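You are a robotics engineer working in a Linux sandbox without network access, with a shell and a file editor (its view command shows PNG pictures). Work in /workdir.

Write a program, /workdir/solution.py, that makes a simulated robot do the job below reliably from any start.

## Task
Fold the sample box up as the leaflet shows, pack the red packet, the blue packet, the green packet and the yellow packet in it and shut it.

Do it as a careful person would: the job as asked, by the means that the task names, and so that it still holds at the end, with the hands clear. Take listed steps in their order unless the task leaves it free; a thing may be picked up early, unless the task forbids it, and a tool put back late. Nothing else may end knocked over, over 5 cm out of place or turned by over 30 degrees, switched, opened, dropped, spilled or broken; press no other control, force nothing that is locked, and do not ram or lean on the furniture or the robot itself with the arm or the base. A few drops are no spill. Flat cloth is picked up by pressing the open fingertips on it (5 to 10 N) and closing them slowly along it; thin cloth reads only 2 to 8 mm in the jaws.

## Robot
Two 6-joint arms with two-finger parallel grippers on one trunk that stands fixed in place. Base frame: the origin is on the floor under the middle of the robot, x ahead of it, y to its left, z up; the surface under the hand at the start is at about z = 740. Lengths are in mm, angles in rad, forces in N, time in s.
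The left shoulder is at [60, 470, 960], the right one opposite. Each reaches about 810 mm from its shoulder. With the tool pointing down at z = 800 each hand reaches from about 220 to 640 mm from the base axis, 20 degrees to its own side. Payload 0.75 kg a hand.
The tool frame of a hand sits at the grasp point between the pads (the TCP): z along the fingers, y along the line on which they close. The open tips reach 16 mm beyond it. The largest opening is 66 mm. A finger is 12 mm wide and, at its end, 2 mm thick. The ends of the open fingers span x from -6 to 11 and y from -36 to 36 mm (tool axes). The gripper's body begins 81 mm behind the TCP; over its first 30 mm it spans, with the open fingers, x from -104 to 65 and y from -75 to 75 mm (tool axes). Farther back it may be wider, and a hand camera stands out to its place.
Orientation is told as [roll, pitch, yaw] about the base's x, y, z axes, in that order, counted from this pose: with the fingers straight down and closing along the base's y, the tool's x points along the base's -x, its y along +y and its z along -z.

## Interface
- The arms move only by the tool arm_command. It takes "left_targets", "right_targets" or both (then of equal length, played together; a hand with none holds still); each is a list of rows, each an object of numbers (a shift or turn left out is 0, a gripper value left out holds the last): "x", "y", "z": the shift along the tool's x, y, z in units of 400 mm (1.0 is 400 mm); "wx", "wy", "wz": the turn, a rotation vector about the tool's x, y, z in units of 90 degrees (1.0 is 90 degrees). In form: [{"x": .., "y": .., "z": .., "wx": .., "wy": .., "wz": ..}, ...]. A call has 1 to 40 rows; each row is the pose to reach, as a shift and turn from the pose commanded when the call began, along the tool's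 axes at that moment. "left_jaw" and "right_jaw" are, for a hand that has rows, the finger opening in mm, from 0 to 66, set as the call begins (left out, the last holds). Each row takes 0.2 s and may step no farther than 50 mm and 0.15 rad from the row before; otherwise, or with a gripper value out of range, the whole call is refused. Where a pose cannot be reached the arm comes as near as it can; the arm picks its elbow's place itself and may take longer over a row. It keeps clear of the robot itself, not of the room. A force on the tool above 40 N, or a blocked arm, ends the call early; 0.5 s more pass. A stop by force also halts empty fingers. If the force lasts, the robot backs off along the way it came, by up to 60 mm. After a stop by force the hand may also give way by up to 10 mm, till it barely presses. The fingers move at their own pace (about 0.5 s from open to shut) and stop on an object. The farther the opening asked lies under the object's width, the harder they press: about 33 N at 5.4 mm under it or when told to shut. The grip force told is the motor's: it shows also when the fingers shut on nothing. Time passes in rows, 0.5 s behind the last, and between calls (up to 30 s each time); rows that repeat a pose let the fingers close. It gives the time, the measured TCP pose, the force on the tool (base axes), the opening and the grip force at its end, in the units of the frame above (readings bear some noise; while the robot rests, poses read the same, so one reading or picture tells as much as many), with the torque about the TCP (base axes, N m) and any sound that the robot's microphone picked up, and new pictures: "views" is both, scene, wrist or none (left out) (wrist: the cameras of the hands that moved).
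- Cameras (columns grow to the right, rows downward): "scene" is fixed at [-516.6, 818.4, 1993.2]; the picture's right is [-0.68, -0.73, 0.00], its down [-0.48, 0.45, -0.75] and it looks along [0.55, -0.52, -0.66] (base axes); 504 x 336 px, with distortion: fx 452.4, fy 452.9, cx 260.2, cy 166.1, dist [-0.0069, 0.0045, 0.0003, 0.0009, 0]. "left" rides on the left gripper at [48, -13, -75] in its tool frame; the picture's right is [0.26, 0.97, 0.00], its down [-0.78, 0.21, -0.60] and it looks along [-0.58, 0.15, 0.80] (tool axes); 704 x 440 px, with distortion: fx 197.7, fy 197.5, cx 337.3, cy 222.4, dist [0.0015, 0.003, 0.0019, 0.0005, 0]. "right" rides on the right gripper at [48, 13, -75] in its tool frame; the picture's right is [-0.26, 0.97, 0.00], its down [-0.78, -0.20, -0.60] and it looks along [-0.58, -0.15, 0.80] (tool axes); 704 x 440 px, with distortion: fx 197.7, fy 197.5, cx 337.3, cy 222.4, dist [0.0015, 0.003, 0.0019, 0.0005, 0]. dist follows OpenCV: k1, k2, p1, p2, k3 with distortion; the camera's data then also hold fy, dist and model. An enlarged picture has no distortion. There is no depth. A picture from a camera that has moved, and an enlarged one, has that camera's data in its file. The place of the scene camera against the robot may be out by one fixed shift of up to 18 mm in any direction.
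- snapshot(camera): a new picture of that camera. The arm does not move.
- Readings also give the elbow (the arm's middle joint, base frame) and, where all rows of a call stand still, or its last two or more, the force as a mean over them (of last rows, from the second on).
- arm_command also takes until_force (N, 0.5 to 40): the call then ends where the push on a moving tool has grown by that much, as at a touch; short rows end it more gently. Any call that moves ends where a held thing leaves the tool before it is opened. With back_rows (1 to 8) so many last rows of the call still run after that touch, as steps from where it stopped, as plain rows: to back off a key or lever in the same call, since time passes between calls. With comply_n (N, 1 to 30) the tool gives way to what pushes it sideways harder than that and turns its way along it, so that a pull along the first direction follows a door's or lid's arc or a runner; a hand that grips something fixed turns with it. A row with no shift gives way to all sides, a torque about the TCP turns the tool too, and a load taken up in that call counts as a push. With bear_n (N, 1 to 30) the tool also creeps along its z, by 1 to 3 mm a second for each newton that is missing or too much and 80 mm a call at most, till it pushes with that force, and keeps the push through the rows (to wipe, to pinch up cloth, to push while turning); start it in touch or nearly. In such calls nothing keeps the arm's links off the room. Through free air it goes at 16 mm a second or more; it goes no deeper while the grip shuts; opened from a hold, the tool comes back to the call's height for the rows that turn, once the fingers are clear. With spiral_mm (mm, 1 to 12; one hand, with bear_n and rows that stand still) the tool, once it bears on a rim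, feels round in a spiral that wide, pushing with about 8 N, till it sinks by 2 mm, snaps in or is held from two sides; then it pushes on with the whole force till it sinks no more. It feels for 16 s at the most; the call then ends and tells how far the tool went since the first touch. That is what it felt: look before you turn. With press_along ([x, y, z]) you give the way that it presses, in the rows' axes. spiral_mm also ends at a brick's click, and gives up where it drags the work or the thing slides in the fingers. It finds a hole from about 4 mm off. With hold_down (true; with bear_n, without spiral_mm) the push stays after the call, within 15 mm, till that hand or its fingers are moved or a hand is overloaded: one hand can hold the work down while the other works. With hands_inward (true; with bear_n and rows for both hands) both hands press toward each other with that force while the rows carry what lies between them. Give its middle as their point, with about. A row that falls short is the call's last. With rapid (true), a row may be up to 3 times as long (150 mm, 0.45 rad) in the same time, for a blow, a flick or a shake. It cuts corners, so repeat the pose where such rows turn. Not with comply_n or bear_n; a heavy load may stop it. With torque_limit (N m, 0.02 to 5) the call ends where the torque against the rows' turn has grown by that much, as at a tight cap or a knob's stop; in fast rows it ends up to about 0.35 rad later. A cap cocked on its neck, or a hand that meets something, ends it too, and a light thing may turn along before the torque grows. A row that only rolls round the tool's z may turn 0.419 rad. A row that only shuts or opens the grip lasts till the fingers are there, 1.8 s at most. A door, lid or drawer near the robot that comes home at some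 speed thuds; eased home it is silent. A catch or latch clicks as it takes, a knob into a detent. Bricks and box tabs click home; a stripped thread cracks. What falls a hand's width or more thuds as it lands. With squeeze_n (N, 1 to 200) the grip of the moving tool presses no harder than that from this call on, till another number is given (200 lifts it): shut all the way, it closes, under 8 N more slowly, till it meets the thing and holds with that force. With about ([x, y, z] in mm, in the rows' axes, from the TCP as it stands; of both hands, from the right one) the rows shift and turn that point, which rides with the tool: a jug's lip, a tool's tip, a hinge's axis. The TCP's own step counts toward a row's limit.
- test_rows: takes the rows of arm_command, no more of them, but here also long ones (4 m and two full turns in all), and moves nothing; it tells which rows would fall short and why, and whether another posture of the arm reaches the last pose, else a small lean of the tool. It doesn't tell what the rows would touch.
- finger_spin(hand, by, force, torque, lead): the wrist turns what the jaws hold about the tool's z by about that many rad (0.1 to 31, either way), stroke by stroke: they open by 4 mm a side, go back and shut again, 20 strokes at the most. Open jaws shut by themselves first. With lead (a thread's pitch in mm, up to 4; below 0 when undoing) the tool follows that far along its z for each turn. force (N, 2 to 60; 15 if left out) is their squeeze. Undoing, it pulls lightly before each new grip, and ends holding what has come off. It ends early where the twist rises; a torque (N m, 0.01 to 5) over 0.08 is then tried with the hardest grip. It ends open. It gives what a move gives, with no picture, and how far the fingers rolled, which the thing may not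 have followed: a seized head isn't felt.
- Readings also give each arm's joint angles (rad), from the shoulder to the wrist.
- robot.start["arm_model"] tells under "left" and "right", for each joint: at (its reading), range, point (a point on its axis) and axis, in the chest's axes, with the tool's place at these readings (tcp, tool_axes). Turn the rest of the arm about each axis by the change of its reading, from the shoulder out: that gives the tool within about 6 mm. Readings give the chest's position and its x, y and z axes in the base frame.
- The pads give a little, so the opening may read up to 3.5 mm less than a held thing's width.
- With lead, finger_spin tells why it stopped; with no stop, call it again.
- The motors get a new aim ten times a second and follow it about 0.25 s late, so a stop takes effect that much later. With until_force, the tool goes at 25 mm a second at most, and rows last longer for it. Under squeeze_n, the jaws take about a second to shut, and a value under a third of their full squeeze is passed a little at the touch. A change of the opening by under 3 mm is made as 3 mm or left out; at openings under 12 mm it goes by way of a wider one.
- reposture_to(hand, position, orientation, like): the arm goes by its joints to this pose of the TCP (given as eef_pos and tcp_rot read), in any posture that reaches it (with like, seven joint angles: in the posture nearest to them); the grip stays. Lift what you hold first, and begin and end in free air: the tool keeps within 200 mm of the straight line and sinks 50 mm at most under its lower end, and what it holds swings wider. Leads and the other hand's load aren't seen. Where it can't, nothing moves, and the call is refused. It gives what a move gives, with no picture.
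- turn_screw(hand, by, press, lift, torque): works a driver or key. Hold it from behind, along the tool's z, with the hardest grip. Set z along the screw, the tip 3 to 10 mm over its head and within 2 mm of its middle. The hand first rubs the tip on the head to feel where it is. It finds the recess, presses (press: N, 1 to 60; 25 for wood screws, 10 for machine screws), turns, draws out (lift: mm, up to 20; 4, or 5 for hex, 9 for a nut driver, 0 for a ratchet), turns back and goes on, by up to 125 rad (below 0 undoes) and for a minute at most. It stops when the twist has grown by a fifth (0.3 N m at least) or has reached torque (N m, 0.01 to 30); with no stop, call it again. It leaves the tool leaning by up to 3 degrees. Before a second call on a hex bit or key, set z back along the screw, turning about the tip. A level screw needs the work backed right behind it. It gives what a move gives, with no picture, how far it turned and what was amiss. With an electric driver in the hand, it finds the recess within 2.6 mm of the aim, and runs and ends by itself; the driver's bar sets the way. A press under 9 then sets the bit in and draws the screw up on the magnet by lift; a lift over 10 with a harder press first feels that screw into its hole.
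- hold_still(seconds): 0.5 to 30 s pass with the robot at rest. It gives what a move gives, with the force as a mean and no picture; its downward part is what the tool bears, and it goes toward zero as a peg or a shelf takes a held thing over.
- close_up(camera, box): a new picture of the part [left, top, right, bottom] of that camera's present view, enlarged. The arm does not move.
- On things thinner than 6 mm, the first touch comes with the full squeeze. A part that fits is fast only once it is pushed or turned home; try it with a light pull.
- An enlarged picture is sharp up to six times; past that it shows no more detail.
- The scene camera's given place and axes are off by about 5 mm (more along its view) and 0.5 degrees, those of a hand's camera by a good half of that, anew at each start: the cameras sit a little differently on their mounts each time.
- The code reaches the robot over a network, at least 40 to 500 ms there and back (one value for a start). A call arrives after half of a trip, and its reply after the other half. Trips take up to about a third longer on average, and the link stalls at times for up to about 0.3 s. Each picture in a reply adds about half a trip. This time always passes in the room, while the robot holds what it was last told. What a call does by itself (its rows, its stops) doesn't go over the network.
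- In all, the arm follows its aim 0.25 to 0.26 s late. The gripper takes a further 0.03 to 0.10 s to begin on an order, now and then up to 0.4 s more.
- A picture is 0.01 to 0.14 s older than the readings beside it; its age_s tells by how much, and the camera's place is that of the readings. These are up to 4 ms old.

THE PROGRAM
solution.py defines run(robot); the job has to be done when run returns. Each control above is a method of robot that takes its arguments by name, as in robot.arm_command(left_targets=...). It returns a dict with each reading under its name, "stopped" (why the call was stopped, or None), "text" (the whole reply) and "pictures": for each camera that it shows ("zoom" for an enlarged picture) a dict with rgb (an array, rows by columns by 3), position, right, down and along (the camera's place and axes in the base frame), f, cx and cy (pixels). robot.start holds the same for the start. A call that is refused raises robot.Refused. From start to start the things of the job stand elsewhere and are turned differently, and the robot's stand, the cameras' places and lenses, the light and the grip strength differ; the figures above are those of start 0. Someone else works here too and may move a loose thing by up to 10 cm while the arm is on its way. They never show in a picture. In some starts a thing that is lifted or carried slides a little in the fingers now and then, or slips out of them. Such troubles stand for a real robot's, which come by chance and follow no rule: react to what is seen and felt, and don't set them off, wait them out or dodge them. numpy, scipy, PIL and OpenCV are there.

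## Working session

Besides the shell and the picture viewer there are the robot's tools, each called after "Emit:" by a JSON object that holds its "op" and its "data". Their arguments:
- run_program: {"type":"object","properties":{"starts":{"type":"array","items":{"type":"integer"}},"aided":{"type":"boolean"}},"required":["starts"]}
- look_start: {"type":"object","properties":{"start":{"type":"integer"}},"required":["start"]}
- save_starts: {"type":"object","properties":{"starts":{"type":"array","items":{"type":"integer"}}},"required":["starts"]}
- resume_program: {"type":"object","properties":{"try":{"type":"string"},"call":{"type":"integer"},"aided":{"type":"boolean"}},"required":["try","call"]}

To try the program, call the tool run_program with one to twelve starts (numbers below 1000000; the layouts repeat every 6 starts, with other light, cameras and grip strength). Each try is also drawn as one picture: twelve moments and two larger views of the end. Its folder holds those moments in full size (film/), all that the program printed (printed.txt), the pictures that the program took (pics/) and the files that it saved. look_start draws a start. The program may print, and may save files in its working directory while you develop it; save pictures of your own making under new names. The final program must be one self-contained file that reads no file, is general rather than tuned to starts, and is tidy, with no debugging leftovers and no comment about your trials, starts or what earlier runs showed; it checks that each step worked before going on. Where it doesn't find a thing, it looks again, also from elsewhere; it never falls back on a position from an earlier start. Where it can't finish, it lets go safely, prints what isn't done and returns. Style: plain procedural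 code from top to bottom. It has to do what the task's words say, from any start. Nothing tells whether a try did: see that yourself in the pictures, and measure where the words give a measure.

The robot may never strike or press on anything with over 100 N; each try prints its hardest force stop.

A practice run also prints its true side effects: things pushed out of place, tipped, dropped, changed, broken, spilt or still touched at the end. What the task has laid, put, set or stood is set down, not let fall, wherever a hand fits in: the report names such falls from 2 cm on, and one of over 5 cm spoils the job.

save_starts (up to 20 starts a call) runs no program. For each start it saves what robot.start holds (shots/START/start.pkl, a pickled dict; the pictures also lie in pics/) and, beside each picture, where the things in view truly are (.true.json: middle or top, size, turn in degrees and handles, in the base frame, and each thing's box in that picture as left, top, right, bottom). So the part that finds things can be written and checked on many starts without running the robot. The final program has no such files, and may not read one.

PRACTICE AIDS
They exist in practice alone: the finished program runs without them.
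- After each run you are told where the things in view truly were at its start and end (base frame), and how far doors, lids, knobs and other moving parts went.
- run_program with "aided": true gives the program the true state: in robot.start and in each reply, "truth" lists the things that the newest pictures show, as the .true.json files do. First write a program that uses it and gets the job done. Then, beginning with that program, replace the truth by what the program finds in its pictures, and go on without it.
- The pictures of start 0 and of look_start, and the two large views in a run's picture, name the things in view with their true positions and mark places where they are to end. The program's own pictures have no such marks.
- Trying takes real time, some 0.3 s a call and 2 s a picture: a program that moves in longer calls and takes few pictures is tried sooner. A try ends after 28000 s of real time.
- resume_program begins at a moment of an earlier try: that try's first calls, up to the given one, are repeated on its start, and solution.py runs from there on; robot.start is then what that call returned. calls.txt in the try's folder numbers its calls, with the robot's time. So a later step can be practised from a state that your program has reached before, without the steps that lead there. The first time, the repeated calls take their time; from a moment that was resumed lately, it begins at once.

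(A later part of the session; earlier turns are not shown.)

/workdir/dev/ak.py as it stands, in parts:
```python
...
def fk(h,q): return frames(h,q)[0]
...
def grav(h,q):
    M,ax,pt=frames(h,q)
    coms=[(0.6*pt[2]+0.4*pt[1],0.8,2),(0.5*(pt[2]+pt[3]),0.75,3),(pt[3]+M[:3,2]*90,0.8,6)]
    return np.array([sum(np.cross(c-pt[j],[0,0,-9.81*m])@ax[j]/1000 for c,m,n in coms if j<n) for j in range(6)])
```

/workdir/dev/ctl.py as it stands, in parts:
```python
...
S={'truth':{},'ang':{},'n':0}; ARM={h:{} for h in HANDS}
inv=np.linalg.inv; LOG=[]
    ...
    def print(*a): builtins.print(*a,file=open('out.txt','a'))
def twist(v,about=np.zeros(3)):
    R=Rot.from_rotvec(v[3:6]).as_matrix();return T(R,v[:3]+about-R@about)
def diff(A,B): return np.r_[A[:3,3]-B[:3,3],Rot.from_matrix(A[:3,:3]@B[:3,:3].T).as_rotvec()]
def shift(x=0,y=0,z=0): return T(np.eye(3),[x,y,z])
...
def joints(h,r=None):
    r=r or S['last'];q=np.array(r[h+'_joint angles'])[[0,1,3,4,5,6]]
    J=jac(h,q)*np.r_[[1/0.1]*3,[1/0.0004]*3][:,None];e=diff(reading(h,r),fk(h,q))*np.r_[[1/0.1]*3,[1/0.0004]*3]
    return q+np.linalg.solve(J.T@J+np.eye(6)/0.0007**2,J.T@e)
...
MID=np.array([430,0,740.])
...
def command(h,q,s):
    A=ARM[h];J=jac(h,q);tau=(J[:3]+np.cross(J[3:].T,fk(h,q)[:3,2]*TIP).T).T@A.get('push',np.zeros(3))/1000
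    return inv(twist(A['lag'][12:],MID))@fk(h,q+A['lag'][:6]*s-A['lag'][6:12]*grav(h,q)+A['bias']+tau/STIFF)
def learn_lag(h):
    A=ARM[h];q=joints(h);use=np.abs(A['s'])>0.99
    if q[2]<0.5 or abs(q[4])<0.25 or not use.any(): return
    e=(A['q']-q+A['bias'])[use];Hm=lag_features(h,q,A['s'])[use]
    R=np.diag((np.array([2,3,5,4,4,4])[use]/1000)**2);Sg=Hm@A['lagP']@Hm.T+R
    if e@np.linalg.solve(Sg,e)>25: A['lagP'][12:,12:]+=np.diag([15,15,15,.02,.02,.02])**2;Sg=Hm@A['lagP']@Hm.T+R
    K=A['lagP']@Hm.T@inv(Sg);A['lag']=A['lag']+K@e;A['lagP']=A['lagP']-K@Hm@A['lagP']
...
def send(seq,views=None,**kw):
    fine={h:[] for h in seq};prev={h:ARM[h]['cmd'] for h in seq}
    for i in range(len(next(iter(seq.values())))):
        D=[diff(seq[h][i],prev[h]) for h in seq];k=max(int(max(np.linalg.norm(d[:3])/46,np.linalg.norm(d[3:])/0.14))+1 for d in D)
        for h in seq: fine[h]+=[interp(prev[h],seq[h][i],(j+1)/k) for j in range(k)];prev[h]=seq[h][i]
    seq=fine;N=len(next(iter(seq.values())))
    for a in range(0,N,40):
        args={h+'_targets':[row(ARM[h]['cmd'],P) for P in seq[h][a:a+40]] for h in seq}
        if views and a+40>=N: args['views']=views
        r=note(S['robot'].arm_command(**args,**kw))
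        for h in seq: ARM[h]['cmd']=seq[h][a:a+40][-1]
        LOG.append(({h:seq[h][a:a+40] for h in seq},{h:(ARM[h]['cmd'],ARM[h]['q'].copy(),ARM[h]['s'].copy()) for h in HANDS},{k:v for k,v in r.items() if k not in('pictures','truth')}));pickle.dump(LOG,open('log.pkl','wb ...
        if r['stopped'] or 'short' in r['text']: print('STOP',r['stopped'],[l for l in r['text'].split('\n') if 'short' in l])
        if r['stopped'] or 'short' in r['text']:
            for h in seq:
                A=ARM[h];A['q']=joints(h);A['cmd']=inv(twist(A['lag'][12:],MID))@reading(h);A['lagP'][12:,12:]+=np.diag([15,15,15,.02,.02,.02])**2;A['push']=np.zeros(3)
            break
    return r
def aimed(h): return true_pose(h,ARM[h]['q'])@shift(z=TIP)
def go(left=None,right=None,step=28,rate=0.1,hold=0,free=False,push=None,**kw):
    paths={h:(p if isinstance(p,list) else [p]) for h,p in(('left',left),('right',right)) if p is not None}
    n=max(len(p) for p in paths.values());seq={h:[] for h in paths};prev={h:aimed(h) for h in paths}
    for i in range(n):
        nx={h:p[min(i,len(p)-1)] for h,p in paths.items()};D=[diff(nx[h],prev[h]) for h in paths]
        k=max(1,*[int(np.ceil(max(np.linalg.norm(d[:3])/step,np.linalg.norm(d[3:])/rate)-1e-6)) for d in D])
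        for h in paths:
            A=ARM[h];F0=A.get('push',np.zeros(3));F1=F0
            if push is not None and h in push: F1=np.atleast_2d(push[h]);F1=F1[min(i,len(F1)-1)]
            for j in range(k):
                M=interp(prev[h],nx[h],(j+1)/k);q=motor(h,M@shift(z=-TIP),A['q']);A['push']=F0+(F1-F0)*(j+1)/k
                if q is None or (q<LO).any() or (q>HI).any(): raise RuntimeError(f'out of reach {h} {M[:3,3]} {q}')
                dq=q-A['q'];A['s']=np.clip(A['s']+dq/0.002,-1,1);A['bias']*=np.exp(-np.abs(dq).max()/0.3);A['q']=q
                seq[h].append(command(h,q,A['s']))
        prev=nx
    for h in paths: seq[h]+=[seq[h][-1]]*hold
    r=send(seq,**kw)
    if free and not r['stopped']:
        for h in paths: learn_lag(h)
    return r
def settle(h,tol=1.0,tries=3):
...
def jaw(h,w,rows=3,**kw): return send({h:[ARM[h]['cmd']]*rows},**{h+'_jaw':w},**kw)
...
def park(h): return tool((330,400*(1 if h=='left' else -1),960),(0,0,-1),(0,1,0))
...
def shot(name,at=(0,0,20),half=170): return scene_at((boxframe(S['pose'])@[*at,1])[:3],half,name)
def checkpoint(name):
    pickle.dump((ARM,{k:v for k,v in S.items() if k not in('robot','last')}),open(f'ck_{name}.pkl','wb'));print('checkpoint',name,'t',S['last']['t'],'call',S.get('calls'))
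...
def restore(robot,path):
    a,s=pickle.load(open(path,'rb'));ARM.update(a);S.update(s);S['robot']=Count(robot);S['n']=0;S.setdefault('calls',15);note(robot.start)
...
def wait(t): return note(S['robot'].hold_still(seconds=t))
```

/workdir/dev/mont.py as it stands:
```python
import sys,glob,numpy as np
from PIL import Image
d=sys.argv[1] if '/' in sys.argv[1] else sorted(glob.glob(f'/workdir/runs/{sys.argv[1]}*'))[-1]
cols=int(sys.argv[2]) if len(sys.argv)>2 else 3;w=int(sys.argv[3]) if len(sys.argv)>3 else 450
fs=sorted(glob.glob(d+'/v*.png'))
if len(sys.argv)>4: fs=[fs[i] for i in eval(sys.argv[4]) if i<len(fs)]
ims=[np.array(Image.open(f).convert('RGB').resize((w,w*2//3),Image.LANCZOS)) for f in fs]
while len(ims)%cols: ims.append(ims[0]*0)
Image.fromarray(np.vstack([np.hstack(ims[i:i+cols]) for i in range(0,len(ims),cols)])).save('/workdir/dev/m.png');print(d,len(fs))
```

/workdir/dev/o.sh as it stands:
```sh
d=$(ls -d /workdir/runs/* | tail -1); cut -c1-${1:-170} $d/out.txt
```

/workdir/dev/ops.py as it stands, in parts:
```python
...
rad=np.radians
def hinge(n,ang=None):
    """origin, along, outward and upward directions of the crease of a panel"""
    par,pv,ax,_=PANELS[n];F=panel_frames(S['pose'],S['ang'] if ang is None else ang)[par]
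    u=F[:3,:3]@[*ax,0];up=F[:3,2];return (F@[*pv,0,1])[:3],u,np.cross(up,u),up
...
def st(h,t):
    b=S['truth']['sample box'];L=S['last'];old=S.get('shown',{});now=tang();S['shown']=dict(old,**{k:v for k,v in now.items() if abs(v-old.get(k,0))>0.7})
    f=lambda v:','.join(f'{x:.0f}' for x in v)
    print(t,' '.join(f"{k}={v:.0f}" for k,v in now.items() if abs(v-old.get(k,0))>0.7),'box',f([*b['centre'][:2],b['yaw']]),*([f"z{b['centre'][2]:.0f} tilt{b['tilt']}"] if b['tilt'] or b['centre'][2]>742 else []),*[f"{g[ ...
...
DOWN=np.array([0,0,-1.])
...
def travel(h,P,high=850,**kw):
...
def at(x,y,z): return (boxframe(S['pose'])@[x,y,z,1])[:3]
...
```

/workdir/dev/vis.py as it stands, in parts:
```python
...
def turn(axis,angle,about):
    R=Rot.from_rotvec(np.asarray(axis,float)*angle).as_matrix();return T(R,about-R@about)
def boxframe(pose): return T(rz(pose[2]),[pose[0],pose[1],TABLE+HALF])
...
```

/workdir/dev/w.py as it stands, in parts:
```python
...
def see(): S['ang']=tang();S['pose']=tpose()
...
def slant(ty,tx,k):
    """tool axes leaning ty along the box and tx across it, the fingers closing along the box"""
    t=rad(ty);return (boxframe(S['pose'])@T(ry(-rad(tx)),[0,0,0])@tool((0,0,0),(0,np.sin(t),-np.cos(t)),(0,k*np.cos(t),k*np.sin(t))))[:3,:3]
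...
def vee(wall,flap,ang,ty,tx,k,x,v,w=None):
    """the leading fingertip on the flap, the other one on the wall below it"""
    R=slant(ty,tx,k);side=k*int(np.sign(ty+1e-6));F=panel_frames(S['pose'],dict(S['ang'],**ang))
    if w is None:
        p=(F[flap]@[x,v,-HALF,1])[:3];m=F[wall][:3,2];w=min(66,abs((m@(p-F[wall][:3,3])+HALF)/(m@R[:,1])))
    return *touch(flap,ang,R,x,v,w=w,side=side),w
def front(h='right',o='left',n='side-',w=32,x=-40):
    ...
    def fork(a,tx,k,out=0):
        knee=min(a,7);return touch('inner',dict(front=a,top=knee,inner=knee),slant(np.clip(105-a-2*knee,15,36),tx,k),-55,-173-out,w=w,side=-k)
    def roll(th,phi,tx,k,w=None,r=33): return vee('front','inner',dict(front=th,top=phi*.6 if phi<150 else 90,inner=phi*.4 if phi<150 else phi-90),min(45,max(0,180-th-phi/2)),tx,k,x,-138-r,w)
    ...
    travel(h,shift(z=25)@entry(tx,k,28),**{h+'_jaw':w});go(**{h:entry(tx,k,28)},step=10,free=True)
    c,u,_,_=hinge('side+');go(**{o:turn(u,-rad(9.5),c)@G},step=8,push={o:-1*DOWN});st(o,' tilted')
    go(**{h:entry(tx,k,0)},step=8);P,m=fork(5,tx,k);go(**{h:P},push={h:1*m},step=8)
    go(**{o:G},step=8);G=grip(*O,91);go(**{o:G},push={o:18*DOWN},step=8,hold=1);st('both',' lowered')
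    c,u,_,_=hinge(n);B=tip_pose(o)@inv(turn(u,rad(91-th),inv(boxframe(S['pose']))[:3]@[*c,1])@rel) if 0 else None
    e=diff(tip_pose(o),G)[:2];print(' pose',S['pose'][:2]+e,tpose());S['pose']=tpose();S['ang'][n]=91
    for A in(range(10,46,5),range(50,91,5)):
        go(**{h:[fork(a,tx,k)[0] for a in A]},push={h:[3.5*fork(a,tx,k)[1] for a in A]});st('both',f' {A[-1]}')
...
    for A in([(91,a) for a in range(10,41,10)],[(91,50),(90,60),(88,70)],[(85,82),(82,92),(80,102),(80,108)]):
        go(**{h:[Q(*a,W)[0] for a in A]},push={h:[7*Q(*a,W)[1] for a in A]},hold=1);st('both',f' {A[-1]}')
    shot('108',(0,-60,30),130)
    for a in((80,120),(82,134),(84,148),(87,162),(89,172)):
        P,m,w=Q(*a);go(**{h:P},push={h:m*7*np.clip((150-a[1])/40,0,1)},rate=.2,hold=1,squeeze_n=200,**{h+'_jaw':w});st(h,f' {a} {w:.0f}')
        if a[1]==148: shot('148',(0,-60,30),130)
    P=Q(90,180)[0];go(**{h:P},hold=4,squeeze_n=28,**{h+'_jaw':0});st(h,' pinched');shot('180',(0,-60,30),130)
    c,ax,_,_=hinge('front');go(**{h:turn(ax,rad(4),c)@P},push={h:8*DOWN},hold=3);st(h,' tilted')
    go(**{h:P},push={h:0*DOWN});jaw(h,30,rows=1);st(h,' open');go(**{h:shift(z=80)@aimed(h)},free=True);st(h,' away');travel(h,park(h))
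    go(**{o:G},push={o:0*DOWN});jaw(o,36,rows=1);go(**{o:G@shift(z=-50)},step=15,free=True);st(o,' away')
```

Emit:
{"op": "resume_program", "data": {"try": "runs/040_start2", "call": 195, "aided": true}}

```text
start 2: the program ran to its end; ended at 585 s after 39 calls; force stops 0; side effects: none; picture: runs/042_start2/film.png
truly, at the start (base frame, mm): sample box middle [459.0, 32.0, 741.0], turned 0.0 degrees; red packet middle [394.0, -263.0, 753.0], turned 4.0 degrees; sample box inside top [459.0, 34.0, 743.0], turned 0.0 degrees; blue packet middle [415.0, -341.0, 753.0], turned -5.0 degrees; green packet middle [582.0, -241.0, 753.0], turned 7.0 degrees; yellow packet middle [524.0, -324.0, 753.0], turned 4.0 degrees; sample box left side middle [333.0, 32.0, 741.0], turned to 0.0 degrees (shut 90.0, open 0.0); sample box left front ear middle [333.0, -76.0, 741.0], turned to -0.0 degrees (shut 90.0, open 0.0); sample box left back ear middle [333.0, 138.0, 741.0], turned to 0.0 degrees (shut 90.0, open 0.0); sample box front wall middle [460.0, -75.0, 741.0], turned to -0.0 degrees (shut 90.0, open 0.0); sample box wall top middle [460.0, -103.0, 741.0], turned to -0.0 degrees (shut 90.0, open 0.0); sample box back wall middle [459.0, 139.0, 741.0], turned to -0.0 degrees (shut 90.0, open 0.0); sample box inner wall middle [460.0, -131.0, 741.0], turned to -0.0 degrees (shut 90.0, open 0.0); sample box right side middle [586.0, 32.0, 741.0], turned to 0.0 degrees (shut 90.0, open 0.0); sample box left lid wing middle [343.0, 243.0, 741.0], turned to 0.0 degrees (shut 90.0, open 0.0); sample box right front ear middle [586.0, -75.0, 741.0], turned to -0.0 degrees (shut 90.0, open 0.0)
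truly, at the end (base frame, mm): sample box middle [423.0, 42.0, 742.0], turned 1.0 degrees; red packet middle [394.0, -263.0, 753.0], turned 4.0 degrees; sample box inside top [423.0, 43.0, 743.0], turned 1.0 degrees; blue packet middle [415.0, -341.0, 753.0], turned -5.0 degrees; green packet middle [582.0, -241.0, 753.0], turned 7.0 degrees; yellow packet middle [524.0, -324.0, 753.0], turned 4.0 degrees; sample box lid flap middle [418.0, 347.0, 742.0], turned to 0.0 degrees (shut 90.0, open 0.0); sample box left lid wing middle [304.0, 251.0, 742.0], turned to 0.4 degrees (shut 90.0, open 0.0); sample box lid middle [420.0, 250.0, 741.0], turned to 0.0 degrees (shut 90.0, open 0.0); sample box right lid wing middle [536.0, 255.0, 742.0], turned to 1.0 degrees (shut 90.0, open 0.0); sample box left back ear middle [345.0, 122.0, 769.0], turned to 83.6 degrees (shut 90.0, open 0.0); sample box back wall middle [421.0, 148.0, 742.0], turned to -0.0 degrees (shut 90.0, open 0.0); sample box inner wall middle [425.0, -92.0, 804.0], turned to 1.2 degrees (shut 90.0, open 0.0); sample box right back ear middle [503.0, 125.0, 773.0], turned to 82.3 degrees (shut 90.0, open 0.0); sample box wall top middle [425.0, -75.0, 782.0], turned to 1.1 degrees (shut 90.0, open 0.0); sample box left front ear middle [349.0, -41.0, 770.0], turned to 84.2 degrees (shut 90.0, open 0.0)
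truly, parts that move: sample box left side turns from 90 (shut) to 0 (open) degrees: 0 at the start, 0 to 92 on the way, 83.6 at the end; sample box left front ear turns from 90 (shut) to 0 (open) degrees: -0 at the start, -0 to 89.6 on the way, 84.2 at the end; sample box left back ear turns from 90 (shut) to 0 (open) degrees: 0 at the start, 0 to 83.7 on the way, 83.6 at the end; sample box front wall turns from 90 (shut) to 0 (open) degrees: -0 at the start, -6.5 to 90.1 on the way, 49 at the end; sample box wall top turns from 90 (shut) to 0 (open) degrees: -0 at the start, -2 to 9 on the way, 1.1 at the end; sample box back wall turns from 90 (shut) to 0 (open) degrees: -0 at the start, -2.2 to -0 on the way, -0 at the end; sample box inner wall turns from 90 (shut) to 0 (open) degrees: -0 at the start, -1.3 to 7.8 on the way, 1.2 at the end; sample box right side turns from 90 (shut) to 0 (open) degrees: 0 at the start, 0 to 75.5 on the way, 75.4 at the end
```

```bash
sh /workdir/dev/o.sh; cd /workdir; python3 dev/mont.py $(ls -d runs/* | tail -1) 2 480 2>&1 | tail -1
```

```text
fork (0, 1) 0.3
wall (50, 10, -1) 2.5
 tilted side-=79 front=-6 top=-2 inner=-1 back=-1 box 423,38,0 z766 tilt6 l: e 3,-0,1 F -1,-0,-6 w2/24 t531
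 lowered side-=91 front=4 top=3 inner=2 back=0 box 419,41,1 l: e -0,0,-0 F -4,4,19 w2/24 r: e 3,-4,-2 F 4,2,1 w32/0 t537
 pose [417.8  39.5] [419.  41.   0.]
 45 fear-=88 front=43 top=9 inner=8 box 419,41,1 l: e -0,1,-0 F -4,3,19 w2/24 r: e 0,-1,-1 F 1,-3,-4 w32/0 t539
 90 fear-=90 fear+=91 front=90 top=7 inner=6 box 419,41,1 l: e 0,0,-0 F -4,2,20 w2/24 r: e -2,-0,-1 F -4,-8,0 w32/1 t542
 away fear-=88 fear+=80 front=43 top=1 inner=1 box 419,41,1 r: e 0,-2,-2 F 4,4,-3 w32/0 t546
checkpoint lifted t 545.5 call 209
 up front=46 top=-0 inner=-0 box 419,41,1 r: e -2,3,-6 F -5,-5,1 w60/0 t550
 (91, 40) fear-=89 fear+=83 front=70 box 419,40,1 l: e 1,0,-0 F -2,3,19 w2/24 r: e -11,7,-11 F -4,-7,2 w60/1 t551
 (88, 70) fear+=80 front=59 box 419,41,1 l: e 1,0,-1 F -4,3,20 w2/24 r: e -7,1,-14 F -4,-10,9 w60/2 t553
 (80, 108) front=47 box 423,47,4 l: e 3,2,-1 F -3,4,19 w2/24 r: e 9,-9,-8 F -5,-14,17 w60/0 t555
 (80, 120) 43 front=51 top=1 inner=1 box 424,48,4 r: e 10,-9,-7 F -4,-10,7 w43/0 t556
 (82, 134) 36 front=58 top=2 inner=2 box 424,48,4 r: e 10,-8,-4 F -5,-10,12 w36/0 t558
 (84, 148) 28 fear+=81 front=65 top=4 inner=3 box 424,48,4 r: e 9,-3,0 F -2,-7,8 w28/0 t559
 (87, 162) 20 fear+=84 front=72 box 424,48,4 r: e 9,-3,0 F -2,-7,6 w20/0 t561
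 (89, 172) 14 fear+=86 front=77 box 424,48,4 r: e 8,-1,0 F -3,-8,8 w15/1 t562
 pinched fear+=90 front=90 top=1 inner=1 box 424,47,3 r: e 7,2,1 F -1,-6,6 w5/24 t564
 tilted top=3 inner=3 box 424,47,3 r: e 7,0,1 F -1,-8,15 w5/24 t566
 open fear+=86 front=77 top=2 inner=2 box 423,46,3 r: e 5,1,0 F 2,2,-0 w30/0 t568
 away front=79 top=3 inner=3 box 423,46,3 r: e -0,-2,-11 F 0,-2,-3 w30/1 t569
 away side-=84 fear-=84 front=49 top=1 inner=1 box 423,42,1 l: e 1,0,1 F 3,-2,-2 w36/0 t577
checkpoint rolled t 584.8 call 233
runs/042_start2 4
```

```bash
cd /workdir; python3 - <<'E'
s=open('/workdir/dev/w.py').read()
a=s.index("    go(**{h:[fork(a,tx,k)[0] for a in range(85,50,-5)]}");b=s.index("    for A in([(91,a) for a in range(10,41,10)]")
s=s[:a]+'''    wait(4);go(**{h:[fork(a,tx,k)[0] for a in range(85,50,-5)]},push={h:0*DOWN});go(**{h:aimed(h)@shift(z=-40)},step=15,free=True);st(h,' away');see()
    f0=S['ang']['front'];Q=lambda th,phi,w=None:roll(th,phi,tx,k,w);W=60;out=shift(*(boxframe(S['pose'])[:3,1]*-40))
    go(**{h:[out@aimed(h),out@Q(f0-6,0,14)[0],Q(f0-6,0,14)[0]]},free=True,**{h+'_jaw':14})
    go(**{h:[Q(f,0,14)[0] for f in np.linspace(f0,80,5)]});st(h,' up')
    go(**{h:Q(86,0,W)[0]},hold=1,**{h+'_jaw':W});st(h,' open')
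'''+s[b:]
open('/workdir/dev/w.py','w').write(s)
E
```

```text
(no output)
```

Emit:
{"op": "resume_program", "data": {"try": "runs/040_start2", "call": 195, "aided": true}}

```text
start 2: the program ran to its end; ended at 592 s after 41 calls; force stops 0; side effects: none; picture: runs/043_start2/film.png
truly, at the start (base frame, mm): sample box middle [459.0, 32.0, 741.0], turned 0.0 degrees; red packet middle [394.0, -263.0, 753.0], turned 4.0 degrees; sample box inside top [459.0, 34.0, 743.0], turned 0.0 degrees; blue packet middle [415.0, -341.0, 753.0], turned -5.0 degrees; green packet middle [582.0, -241.0, 753.0], turned 7.0 degrees; yellow packet middle [524.0, -324.0, 753.0], turned 4.0 degrees; sample box left side middle [333.0, 32.0, 741.0], turned to 0.0 degrees (shut 90.0, open 0.0); sample box left front ear middle [333.0, -76.0, 741.0], turned to -0.0 degrees (shut 90.0, open 0.0); sample box left back ear middle [333.0, 138.0, 741.0], turned to 0.0 degrees (shut 90.0, open 0.0); sample box front wall middle [460.0, -75.0, 741.0], turned to -0.0 degrees (shut 90.0, open 0.0); sample box wall top middle [460.0, -103.0, 741.0], turned to -0.0 degrees (shut 90.0, open 0.0); sample box back wall middle [459.0, 139.0, 741.0], turned to -0.0 degrees (shut 90.0, open 0.0); sample box inner wall middle [460.0, -131.0, 741.0], turned to -0.0 degrees (shut 90.0, open 0.0); sample box right side middle [586.0, 32.0, 741.0], turned to 0.0 degrees (shut 90.0, open 0.0); sample box left lid wing middle [343.0, 243.0, 741.0], turned to 0.0 degrees (shut 90.0, open 0.0); sample box right front ear middle [586.0, -75.0, 741.0], turned to -0.0 degrees (shut 90.0, open 0.0)
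truly, at the end (base frame, mm): sample box middle [427.0, 38.0, 742.0], turned 1.0 degrees; red packet middle [394.0, -263.0, 753.0], turned 4.0 degrees; sample box inside top [427.0, 40.0, 743.0], turned 1.0 degrees; blue packet middle [415.0, -341.0, 753.0], turned -5.0 degrees; green packet middle [582.0, -241.0, 753.0], turned 7.0 degrees; yellow packet middle [524.0, -324.0, 753.0], turned 4.0 degrees; sample box lid flap middle [421.0, 344.0, 742.0], turned to 0.1 degrees (shut 90.0, open 0.0); sample box left lid wing middle [307.0, 247.0, 742.0], turned to 0.4 degrees (shut 90.0, open 0.0); sample box lid middle [423.0, 247.0, 742.0], turned to -0.0 degrees (shut 90.0, open 0.0); sample box right lid wing middle [539.0, 252.0, 742.0], turned to 1.0 degrees (shut 90.0, open 0.0); sample box left back ear middle [349.0, 118.0, 769.0], turned to 83.6 degrees (shut 90.0, open 0.0); sample box back wall middle [425.0, 145.0, 742.0], turned to 0.0 degrees (shut 90.0, open 0.0); sample box right back ear middle [503.0, 122.0, 770.0], turned to 82.3 degrees (shut 90.0, open 0.0); sample box wall top middle [430.0, -74.0, 784.0], turned to 54.2 degrees (shut 90.0, open 0.0); sample box inner wall middle [429.0, -53.0, 802.0], turned to 36.4 degrees (shut 90.0, open 0.0); sample box left front ear middle [354.0, -44.0, 770.0], turned to 84.2 degrees (shut 90.0, open 0.0)
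truly, parts that move: sample box left side turns from 90 (shut) to 0 (open) degrees: 0 at the start, 0 to 91.8 on the way, 83.6 at the end; sample box left front ear turns from 90 (shut) to 0 (open) degrees: -0 at the start, -0 to 96.5 on the way, 84.2 at the end; sample box left back ear turns from 90 (shut) to 0 (open) degrees: 0 at the start, 0 to 83.7 on the way, 83.6 at the end; sample box front wall turns from 90 (shut) to 0 (open) degrees: -0 at the start, -6.7 to 90.8 on the way, 51.2 at the end; sample box wall top turns from 90 (shut) to 0 (open) degrees: -0 at the start, -1.9 to 94.8 on the way, 54.2 at the end; sample box back wall turns from 90 (shut) to 0 (open) degrees: -0 at the start, -2.1 to 0.8 on the way, 0 at the end; sample box inner wall turns from 90 (shut) to 0 (open) degrees: -0 at the start, -1.3 to 65.8 on the way, 36.4 at the end; sample box right side turns from 90 (shut) to 0 (open) degrees: 0 at the start, 0 to 90.5 on the way, 89.4 at the end
```

```bash
sh /workdir/dev/o.sh; cd /workdir; python3 dev/mont.py $(ls -d runs/* | tail -1) 2 480 2>&1 | tail -1
```

```text
fork (0, 1) 0.3
wall (50, 10, -1) 2.5
 tilted side-=79 front=-7 top=-2 inner=-1 back=-1 box 422,39,0 z766 tilt6 l: e 2,0,0 F -0,-1,-5 w2/24 t531
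 lowered side-=91 front=4 top=3 inner=2 back=0 box 419,41,1 l: e 0,1,-1 F -4,4,19 w2/24 r: e 2,-3,-3 F 4,2,-0 w32/0 t537
 pose [418.4  39.9] [419.  41.   0.]
 45 fear-=88 front=42 top=9 inner=8 box 419,42,1 l: e 0,1,-1 F -4,3,19 w2/24 r: e -1,-1,-1 F 0,-3,-4 w32/0 t540
 90 fear-=90 fear+=90 front=90 top=7 inner=6 box 419,41,1 l: e 1,1,-1 F -4,2,20 w2/24 r: e -3,0,-0 F -4,-8,1 w32/1 t542
 away fear-=88 fear+=80 front=50 top=1 inner=1 box 419,41,1 r: e -1,-2,-1 F 4,5,-3 w32/0 t550
 up fear-=89 fear+=86 front=77 box 420,41,1 r: e 1,-2,-1 F -4,-4,2 w13/0 t554
 open fear+=87 front=83 top=3 inner=3 box 420,41,1 r: e 2,-1,0 F 0,1,1 w60/0 t556
 (91, 40) side+=77 fear-=96 fear+=98 front=91 top=35 inner=13 box 420,41,1 l: e 1,1,-1 F -3,2,19 w2/24 r: e -10,6,-3 F -4,-7,5 w60/0 t557
 (88, 70) side+=81 fear+=104 top=57 box 420,41,1 l: e 1,1,-1 F -2,2,17 w2/24 r: e -10,6,-3 F -4,-4,7 w60/1 t559
 (80, 108) side+=90 fear-=89 fear+=93 front=83 top=92 inner=15 box 420,41,1 l: e 1,1,-1 F -4,2,18 w2/24 r: e -10,5,-5 F -3,1,6 w60/2 t561
 (80, 120) 43 fear+=90 top=87 inner=28 box 420,41,1 r: e -8,2,-1 F -5,-0,2 w44/2 t562
STOP stopped in row 3 (right hand): the held thing left the tool; the commanded pose is now the measured one []
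 (82, 134) 36 side+=90 front=86 top=84 inner=50 box 421,42,1 r: e 0,0,0 F -1,0,2 w36/1 t564
STOP stopped in row 3 (right hand): the held thing left the tool; the commanded pose is now the measured one []
 (84, 148) 28 front=87 top=86 inner=49 box 423,44,2 r: e 0,0,0 F -1,-1,1 w28/3 t566
 (87, 162) 20 front=88 top=92 inner=59 box 425,45,2 r: e 2,4,11 F -5,-6,-1 w21/5 t568
 (89, 172) 14 top=95 inner=65 box 426,46,2 r: e 3,5,12 F -4,-7,2 w16/8 t569
 pinched  box 426,46,2 z742 tilt1 r: e 3,7,14 F -4,-6,3 w16/24 t571
 tilted  box 426,46,2 r: e 3,6,13 F -6,-8,9 w16/24 t573
 open front=87 top=86 inner=52 box 425,46,2 r: e 3,9,16 F 4,7,0 w31/0 t575
 away fear-=88 fear+=81 front=52 top=54 inner=36 box 424,44,1 r: e 3,1,11 F -0,0,-2 w30/0 t576
 away side-=84 fear-=84 box 427,38,1 l: e 5,-5,17 F 1,-2,-3 w36/0 t584
checkpoint rolled t 591.6 call 235
runs/043_start2 4
```

View /workdir/dev/m.png

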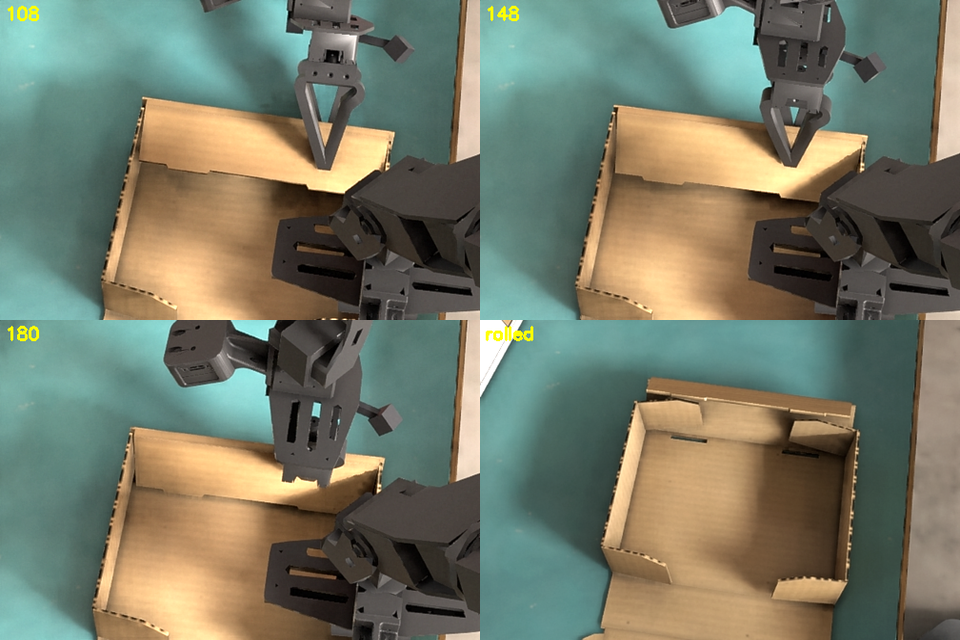

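```bash
cd /workdir
python3 - <<'E'
s=open('/workdir/dev/ctl.py').read()
a=s.index("        if r['stopped'] or 'short' in r['text']:\n            for h in seq:");b=s.index("def aimed")
s=s[:a]+'''        if r['stopped'] or 'short' in r['text']:
            for h in HANDS if r['stopped'] else seq:
                A=ARM[h];q=joints(h);g=A['lag'][6:12]*grav(h,q)
                if r['stopped'] and A.get('push',np.zeros(3))[2]>-6: q=q-np.sign(g)*np.maximum(np.abs(g)-A['lag'][:6],0)
                A['cmd']=inv(twist(A['lag'][12:],MID))@fk(h,q);A['lagP'][12:,12:]+=np.diag([6,6,6,.01,.01,.01])**2
                if h in seq: A['q']=joints(h)
            rest={h:[command(h,ARM[h]['q'],ARM[h]['s'])]*2 for h in HANDS if h not in seq}
            if rest and r['stopped']: send(rest)
            break
    return r
'''+s[b:]
s=s.replace('''    if free and not r['stopped']:
        for h in paths: learn_lag(h)
''','''    if r['stopped'] and 'held' in r['stopped']:
        h=next(iter(paths));i=int(np.argmin([np.linalg.norm(diff(P,aimed(h))*[1,1,1,100,100,100]) for P in paths[h]]))
        cut=lambda p:p[min(i+1,len(p)-1):]
        return go(**{g:cut(p) for g,p in paths.items()},step=step,rate=rate,hold=hold,push=push and {g:cut(np.atleast_2d(f)) for g,f in push.items()})
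    if r['stopped']: raise RuntimeError(r['stopped'])
    if free:
        for h in paths: learn_lag(h)
''')
open('/workdir/dev/ctl.py','w').write(s)
s=open('/workdir/dev/w.py').read()
a=s.index("    for A in([(91,a) for a in range(10,41,10)]");b=s.index("    go(**{o:G},push={o:0*DOWN});jaw(o,36")
s=s[:a]+'''    A=[(91,a) for a in range(10,51,10)]+[(90,60),(88,70),(85,82),(82,92),(80,102),(80,110)]
    go(**{h:[Q(*a,W)[0] for a in A]},push={h:[4.5*Q(*a,W)[1] for a in A]},hold=1);st('both',f' {A[-1]}');S['P']=(tx,k,x,G);checkpoint('over')
    latch(h,o)
def latch(h='right',o='left'):
    tx,k,x,G=S['P']
    def roll(th,phi,r): return vee('front','inner',dict(front=th,top=phi*.6 if phi<150 else 90,inner=phi*.4 if phi<150 else phi-90),min(45,max(0,180-th-phi/2)),tx,k,x,-138-r)
    A=((82,120,34),(84,132,35),(86,144,36),(88,156,38),(89,166,40),(90,174,41),(90,180,42));P=roll(90,180,42)[0]
    go(**{h:[roll(*a)[0] for a in A]},push={h:5*DOWN},rate=.13,hold=1,squeeze_n=14,**{h+'_jaw':0});st('both',' squeezed');shot('squeezed',(0,-60,30),130)
    go(**{h:P},hold=3,squeeze_n=200,**{h+'_jaw':0});st(h,' pinched');print(S['last']['text'][:200])
    c,ax,_,_=hinge('front');go(**{h:turn(ax,rad(4),c)@P},push={h:8*DOWN},hold=3);st(h,' tilted')
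    go(**{h:P},push={h:0*DOWN});jaw(h,30,rows=1);st(h,' open');go(**{h:shift(z=80)@aimed(h)},free=True);st(h,' away');travel(h,park(h))
'''+s[b:]
open('/workdir/dev/w.py','w').write(s)
E
```

```text
(no output)
```

Emit:
{"op": "resume_program", "data": {"try": "runs/040_start2", "call": 195, "aided": true}}

```text
start 2: the program ran to its end; ended at 585 s after 33 calls; force stops 0; side effects: none; picture: runs/044_start2/film.png
truly, at the start (base frame, mm): sample box middle [459.0, 32.0, 741.0], turned 0.0 degrees; red packet middle [394.0, -263.0, 753.0], turned 4.0 degrees; sample box inside top [459.0, 34.0, 743.0], turned 0.0 degrees; blue packet middle [415.0, -341.0, 753.0], turned -5.0 degrees; green packet middle [582.0, -241.0, 753.0], turned 7.0 degrees; yellow packet middle [524.0, -324.0, 753.0], turned 4.0 degrees; sample box left side middle [333.0, 32.0, 741.0], turned to 0.0 degrees (shut 90.0, open 0.0); sample box left front ear middle [333.0, -76.0, 741.0], turned to -0.0 degrees (shut 90.0, open 0.0); sample box left back ear middle [333.0, 138.0, 741.0], turned to 0.0 degrees (shut 90.0, open 0.0); sample box front wall middle [460.0, -75.0, 741.0], turned to -0.0 degrees (shut 90.0, open 0.0); sample box wall top middle [460.0, -103.0, 741.0], turned to -0.0 degrees (shut 90.0, open 0.0); sample box back wall middle [459.0, 139.0, 741.0], turned to -0.0 degrees (shut 90.0, open 0.0); sample box inner wall middle [460.0, -131.0, 741.0], turned to -0.0 degrees (shut 90.0, open 0.0); sample box right side middle [586.0, 32.0, 741.0], turned to 0.0 degrees (shut 90.0, open 0.0); sample box left lid wing middle [343.0, 243.0, 741.0], turned to 0.0 degrees (shut 90.0, open 0.0); sample box right front ear middle [586.0,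 -75.0, 741.0], turned to -0.0 degrees (shut 90.0, open 0.0)
truly, at the end (base frame, mm): sample box middle [420.0, 38.0, 742.0], turned 0.0 degrees; red packet middle [394.0, -263.0, 753.0], turned 4.0 degrees; sample box inside top [420.0, 40.0, 743.0], turned 0.0 degrees; blue packet middle [415.0, -341.0, 753.0], turned -5.0 degrees; green packet middle [582.0, -241.0, 753.0], turned 7.0 degrees; yellow packet middle [524.0, -324.0, 753.0], turned 4.0 degrees; sample box lid flap middle [421.0, 343.0, 742.0], turned to 0.0 degrees (shut 90.0, open 0.0); sample box left lid wing middle [304.0, 250.0, 742.0], turned to 0.4 degrees (shut 90.0, open 0.0); sample box lid middle [420.0, 246.0, 741.0], turned to 0.0 degrees (shut 90.0, open 0.0); sample box right lid wing middle [537.0, 249.0, 742.0], turned to 1.0 degrees (shut 90.0, open 0.0); sample box left back ear middle [343.0, 120.0, 769.0], turned to 83.6 degrees (shut 90.0, open 0.0); sample box back wall middle [420.0, 145.0, 742.0], turned to -0.0 degrees (shut 90.0, open 0.0); sample box right back ear middle [497.0, 120.0, 770.0], turned to 82.3 degrees (shut 90.0, open 0.0); sample box wall top middle [419.0, -74.0, 784.0], turned to 54.8 degrees (shut 90.0, open 0.0); sample box inner wall middle [419.0, -51.0, 799.0], turned to 44.9 degrees (shut 90.0, open 0.0); sample box front wall middle [419.0, -59.0, 761.0], turned to 51.1 degrees (shut 90.0, open 0.0)
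truly, parts that move: sample box left side turns from 90 (shut) to 0 (open) degrees: 0 at the start, 0 to 91.9 on the way, 83.6 at the end; sample box left front ear turns from 90 (shut) to 0 (open) degrees: -0 at the start, -0 to 90 on the way, 84.2 at the end; sample box left back ear turns from 90 (shut) to 0 (open) degrees: 0 at the start, 0 to 83.7 on the way, 83.6 at the end; sample box front wall turns from 90 (shut) to 0 (open) degrees: -0 at the start, -6.5 to 90.5 on the way, 51.1 at the end; sample box wall top turns from 90 (shut) to 0 (open) degrees: -0 at the start, -1.9 to 97.2 on the way, 54.8 at the end; sample box back wall turns from 90 (shut) to 0 (open) degrees: -0 at the start, -2.1 to -0 on the way, -0 at the end; sample box inner wall turns from 90 (shut) to 0 (open) degrees: -0 at the start, -1.3 to 91.4 on the way, 44.9 at the end; sample box right side turns from 90 (shut) to 0 (open) degrees: 0 at the start, 0 to 91 on the way, 89.1 at the end
```

```bash
sh /workdir/dev/o.sh | tail -n +9; cd /workdir; python3 dev/mont.py $(ls -d runs/* | tail -1) 2 480 2>&1 | tail -1
```

```text
 up fear-=89 fear+=85 front=76 box 419,40,1 r: e 2,-3,-1 F -4,-4,2 w13/0 t554
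 open fear+=87 front=83 top=3 inner=3 box 419,40,1 r: e 2,-1,1 F 2,1,2 w60/0 t556
 (80, 110) side+=88 fear+=97 front=85 top=82 inner=15 box 419,40,1 l: e 1,1,-1 F -2,2,18 w2/24 r: e -3,5,2 F -4,-1,11 w61/3 t559
checkpoint over t 558.8 call 214
 squeezed side+=91 fear+=90 front=89 top=97 inner=62 box 419,40,1 l: e 1,0,-1 F -1,2,19 w2/24 r: e -1,6,5 F -3,-3,6 w22/14 t562
 pinched inner=63 box 419,40,1 r: e -1,6,5 F -3,-4,6 w22/23 t564
t: 563.8
left_eef_pos: [318.7, 95.8, 777.9]
left_tcp_rot: [0.035, 0.164, 1.585]
left_force: [-2.1, 2.8, 18.6]
left_mean force: [-2.32, 1.93, 18.69]
left_torque: [-0.05, 0.05, 0.14]
left_width: 2.1
lef
 tilted top=96 inner=64 box 419,40,1 r: e -0,5,5 F -3,-4,11 w22/24 t565
 open side+=89 top=78 inner=83 box 419,40,0 r: e -1,2,5 F 3,5,-1 w30/1 t568
 away fear-=88 fear+=81 front=51 top=55 inner=45 box 419,38,0 r: e -2,-2,-2 F -0,0,-3 w30/0 t569
 away side-=84 fear-=84 box 420,38,0 l: e 0,-0,2 F 3,-4,-3 w36/0 t577
checkpoint rolled t 585.0 call 227
runs/044_start2 2
```

```bash
cd /workdir; python3 - <<'E'
s=open('/workdir/dev/w.py').read()
a=s.index("def latch");b=s.index("    go(**{o:G},push={o:0*DOWN});jaw(o,36")
s=s[:a]+'''def latch(h='right',o='left'):
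    tx,k,x,G=S['P']
    def roll(th,phi,r,ty): return vee('front','inner',dict(front=th,top=80,inner=phi-80),ty,tx,k,x,-138-r)
    A=((82,120,34,40),(84,130,35,35),(86,140,37,30),(88,150,39,25),(89,158,40,20))
    go(**{h:[roll(*a)[0] for a in A]},push={h:2*DOWN},rate=.13,hold=1,squeeze_n=10,**{h+'_jaw':0});st('both',' squeezed')
    def grip(ty,w): return T(slant(ty,tx,k),at(x,-83+w/2,12))@shift(-3.3)
    for i in range(3):
        w=S['last'][h+'_width']
        go(**{h:grip(0,w+4)},push={h:0*DOWN},hold=1,**{h+'_jaw':w+4});st(h,' eased')
        go(**{h:[grip(3,w),grip(6,w-3),grip(9,w-6),grip(9,max(9,w-9))]},hold=1,squeeze_n=200,**{h+'_jaw':0});st(h,' rolled')
        w=S['last'][h+'_width'];go(**{h:grip(0,w)},hold=2);st(h,' level');print([l for l in S['last']['text'].split('\\n') if not l.startswith(('left','right','chest','t:'))])
        if S['last'][h+'_width']<10: break
    shot('squeezed',(0,-60,30),130)
    go(**{h:grip(0,9)},push={h:10*DOWN},hold=2);st(h,' pushed');go(**{h:grip(0,9)},push={h:0*DOWN})
    jaw(h,30,rows=1);st(h,' open');go(**{h:shift(z=80)@aimed(h)},free=True);st(h,' away');travel(h,park(h))
'''+s[b:]
open('/workdir/dev/w.py','w').write(s)
E
cat > solution.py <<'E'
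import sys; sys.path.insert(0,'/workdir/dev')
from w import *
def run(robot):
    restore(robot,'/workdir/runs/044_start2/ck_over.pkl')
    latch();see();travel('left',park('left'));shot('rolled',(0,-20,30),150);checkpoint('rolled')
E
```

```text
(no output)
```

Emit:
{"op": "resume_program", "data": {"try": "runs/044_start2", "call": 214, "aided": true}}

```text
start 2: the program ran to its end; ended at 585 s after 15 calls; force stops 0; side effects: none; picture: runs/045_start2/film.png
truly, at the start (base frame, mm): sample box middle [459.0, 32.0, 741.0], turned 0.0 degrees; red packet middle [394.0, -263.0, 753.0], turned 4.0 degrees; sample box inside top [459.0, 34.0, 743.0], turned 0.0 degrees; blue packet middle [415.0, -341.0, 753.0], turned -5.0 degrees; green packet middle [582.0, -241.0, 753.0], turned 7.0 degrees; yellow packet middle [524.0, -324.0, 753.0], turned 4.0 degrees; sample box left side middle [333.0, 32.0, 741.0], turned to 0.0 degrees (shut 90.0, open 0.0); sample box left front ear middle [333.0, -76.0, 741.0], turned to -0.0 degrees (shut 90.0, open 0.0); sample box left back ear middle [333.0, 138.0, 741.0], turned to 0.0 degrees (shut 90.0, open 0.0); sample box front wall middle [460.0, -75.0, 741.0], turned to -0.0 degrees (shut 90.0, open 0.0); sample box wall top middle [460.0, -103.0, 741.0], turned to -0.0 degrees (shut 90.0, open 0.0); sample box back wall middle [459.0, 139.0, 741.0], turned to -0.0 degrees (shut 90.0, open 0.0); sample box inner wall middle [460.0, -131.0, 741.0], turned to -0.0 degrees (shut 90.0, open 0.0); sample box right side middle [586.0, 32.0, 741.0], turned to 0.0 degrees (shut 90.0, open 0.0); sample box left lid wing middle [343.0, 243.0, 741.0], turned to 0.0 degrees (shut 90.0, open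 0.0); sample box right front ear middle [586.0, -75.0, 741.0], turned to -0.0 degrees (shut 90.0, open 0.0)
truly, at the end (base frame, mm): sample box middle [420.0, 39.0, 742.0], turned 0.0 degrees; red packet middle [394.0, -263.0, 753.0], turned 4.0 degrees; sample box inside top [420.0, 41.0, 743.0], turned 0.0 degrees; blue packet middle [415.0, -341.0, 753.0], turned -5.0 degrees; green packet middle [582.0, -241.0, 753.0], turned 7.0 degrees; yellow packet middle [524.0, -324.0, 753.0], turned 4.0 degrees; sample box lid flap middle [421.0, 344.0, 742.0], turned to 0.0 degrees (shut 90.0, open 0.0); sample box left lid wing middle [305.0, 251.0, 742.0], turned to 0.4 degrees (shut 90.0, open 0.0); sample box lid middle [421.0, 247.0, 741.0], turned to 0.1 degrees (shut 90.0, open 0.0); sample box right lid wing middle [537.0, 250.0, 742.0], turned to 1.0 degrees (shut 90.0, open 0.0); sample box left back ear middle [344.0, 121.0, 770.0], turned to 83.6 degrees (shut 90.0, open 0.0); sample box back wall middle [421.0, 146.0, 742.0], turned to -0.1 degrees (shut 90.0, open 0.0); sample box inner wall middle [420.0, -94.0, 804.0], turned to 1.2 degrees (shut 90.0, open 0.0); sample box right back ear middle [501.0, 121.0, 773.0], turned to 82.4 degrees (shut 90.0, open 0.0); sample box wall top middle [420.0, -77.0, 782.0], turned to 1.1 degrees (shut 90.0, open 0.0); sample box front wall middle [420.0, -59.0, 761.0], turned to 49.7 degrees (shut 90.0, open 0.0)
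truly, parts that move: sample box left side turns from 90 (shut) to 0 (open) degrees: 0 at the start, 0 to 91.9 on the way, 83.6 at the end; sample box left front ear turns from 90 (shut) to 0 (open) degrees: -0 at the start, -0 to 90 on the way, 84.2 at the end; sample box left back ear turns from 90 (shut) to 0 (open) degrees: 0 at the start, 0 to 83.7 on the way, 83.6 at the end; sample box front wall turns from 90 (shut) to 0 (open) degrees: -0 at the start, -6.5 to 90.5 on the way, 49.7 at the end; sample box wall top turns from 90 (shut) to 0 (open) degrees: -0 at the start, -1.9 to 9.4 on the way, 1.1 at the end; sample box back wall turns from 90 (shut) to 0 (open) degrees: -0 at the start, -2.1 to -0 on the way, -0.1 at the end; sample box inner wall turns from 90 (shut) to 0 (open) degrees: -0 at the start, -1.3 to 8.2 on the way, 1.2 at the end; sample box right side turns from 90 (shut) to 0 (open) degrees: 0 at the start, 0 to 75.5 on the way, 75.5 at the end
```

```bash
sh /workdir/dev/o.sh; cd /workdir; grep -c . runs/044_start2/calls.txt; sed -n '210,217p' runs/044_start2/calls.txt | cut -c1-100; python3 dev/mont.py $(ls -d runs/* | tail -1) 2 480 2>&1 | tail -1
```

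```text
 squeezed fear+=86 front=80 top=3 inner=3 box 419,40,1 l: e 1,0,-1 F -3,2,19 w2/24 r: e -0,-39,40 F -3,-4,2 w18/0 t558
 eased fear+=90 front=90 top=4 inner=4 box 419,40,1 r: e 3,-39,44 F -4,-7,2 w22/0 t560
 rolled fear+=85 front=76 box 419,40,1 r: e 2,-36,44 F 5,5,-1 w0/19 t562
 level front=77 top=4 box 419,40,0 r: e 2,-39,45 F -4,-7,2 w0/19 t563
[]
 pushed front=78 inner=3 box 419,40,0 r: e -4,-46,32 F -3,-5,2 w0/18 t565
 open fear+=89 front=88 top=4 box 419,40,0 r: e -3,-43,34 F -1,-3,-3 w30/0 t567
 away fear-=88 fear+=80 front=50 top=1 inner=1 box 419,40,0 r: e -0,-38,42 F 0,-1,-2 w30/0 t568
 away side-=84 fear-=84 box 420,39,0 l: e 0,1,1 F 2,-3,-3 w36/0 t577
checkpoint rolled t 584.4 call 229
228
210 549.0 s arm_command
211 550.3 s arm_command
212 552.5 s arm_command
213 554.4 s arm_command
214 555.6 s arm_command
215 558.8 s arm_command
216 561.8 s arm_command
217 562.0 s close_up
runs/045_start2 2
```

```bash
cd /workdir; sed -i "s#ck_over.pkl')#ck_over.pkl');S['calls']=215#" solution.py
```

```text
(no output)
```

Emit:
{"op": "resume_program", "data": {"try": "runs/044_start2", "call": 215, "aided": true}}

```text
start 2: the program ran to its end; ended at 598 s after 21 calls; force stops 0; side effects: none; picture: runs/046_start2/film.png
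truly, at the start (base frame, mm): sample box middle [459.0, 32.0, 741.0], turned 0.0 degrees; red packet middle [394.0, -263.0, 753.0], turned 4.0 degrees; sample box inside top [459.0, 34.0, 743.0], turned 0.0 degrees; blue packet middle [415.0, -341.0, 753.0], turned -5.0 degrees; green packet middle [582.0, -241.0, 753.0], turned 7.0 degrees; yellow packet middle [524.0, -324.0, 753.0], turned 4.0 degrees; sample box left side middle [333.0, 32.0, 741.0], turned to 0.0 degrees (shut 90.0, open 0.0); sample box left front ear middle [333.0, -76.0, 741.0], turned to -0.0 degrees (shut 90.0, open 0.0); sample box left back ear middle [333.0, 138.0, 741.0], turned to 0.0 degrees (shut 90.0, open 0.0); sample box front wall middle [460.0, -75.0, 741.0], turned to -0.0 degrees (shut 90.0, open 0.0); sample box wall top middle [460.0, -103.0, 741.0], turned to -0.0 degrees (shut 90.0, open 0.0); sample box back wall middle [459.0, 139.0, 741.0], turned to -0.0 degrees (shut 90.0, open 0.0); sample box inner wall middle [460.0, -131.0, 741.0], turned to -0.0 degrees (shut 90.0, open 0.0); sample box right side middle [586.0, 32.0, 741.0], turned to 0.0 degrees (shut 90.0, open 0.0); sample box left lid wing middle [343.0, 243.0, 741.0], turned to 0.0 degrees (shut 90.0, open 0.0); sample box right front ear middle [586.0, -75.0, 741.0], turned to -0.0 degrees (shut 90.0, open 0.0)
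truly, at the end (base frame, mm): sample box middle [420.0, 39.0, 742.0], turned 0.0 degrees; red packet middle [394.0, -263.0, 753.0], turned 4.0 degrees; sample box inside top [420.0, 40.0, 743.0], turned 0.0 degrees; blue packet middle [415.0, -341.0, 753.0], turned -5.0 degrees; green packet middle [582.0, -241.0, 753.0], turned 7.0 degrees; yellow packet middle [524.0, -324.0, 753.0], turned 4.0 degrees; sample box lid flap middle [421.0, 344.0, 742.0], turned to 0.0 degrees (shut 90.0, open 0.0); sample box left lid wing middle [304.0, 250.0, 742.0], turned to 0.4 degrees (shut 90.0, open 0.0); sample box lid middle [421.0, 247.0, 741.0], turned to 0.0 degrees (shut 90.0, open 0.0); sample box right lid wing middle [537.0, 250.0, 742.0], turned to 1.0 degrees (shut 90.0, open 0.0); sample box left back ear middle [347.0, 120.0, 766.0], turned to 83.6 degrees (shut 90.0, open 0.0); sample box back wall middle [420.0, 145.0, 741.0], turned to -0.0 degrees (shut 90.0, open 0.0); sample box right back ear middle [495.0, 120.0, 767.0], turned to 82.3 degrees (shut 90.0, open 0.0); sample box wall top middle [420.0, -40.0, 792.0], turned to 80.3 degrees (shut 90.0, open 0.0); sample box left side middle [319.0, 39.0, 767.0], turned to 91.5 degrees (shut 90.0, open 0.0); sample box left front ear middle [348.0, -40.0, 766.0], turned to 89.6 degrees (shut 90.0, open 0.0)
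truly, parts that move: sample box left side turns from 90 (shut) to 0 (open) degrees: 0 at the start, 0 to 91.9 on the way, 91.5 at the end; sample box left front ear turns from 90 (shut) to 0 (open) degrees: -0 at the start, -0 to 89.9 on the way, 89.6 at the end; sample box left back ear turns from 90 (shut) to 0 (open) degrees: 0 at the start, 0 to 83.6 on the way, 83.6 at the end; sample box front wall turns from 90 (shut) to 0 (open) degrees: -0 at the start, -0 to 90.4 on the way, 89.5 at the end; sample box wall top turns from 90 (shut) to 0 (open) degrees: -0 at the start, -0 to 98.3 on the way, 80.3 at the end; sample box back wall turns from 90 (shut) to 0 (open) degrees: -0 at the start, -0 to -0 on the way, -0 at the end; sample box inner wall turns from 90 (shut) to 0 (open) degrees: -0 at the start, -0 to 109.1 on the way, 98.8 at the end; sample box right side turns from 90 (shut) to 0 (open) degrees: 0 at the start, 0 to 90.5 on the way, 88.7 at the end
```

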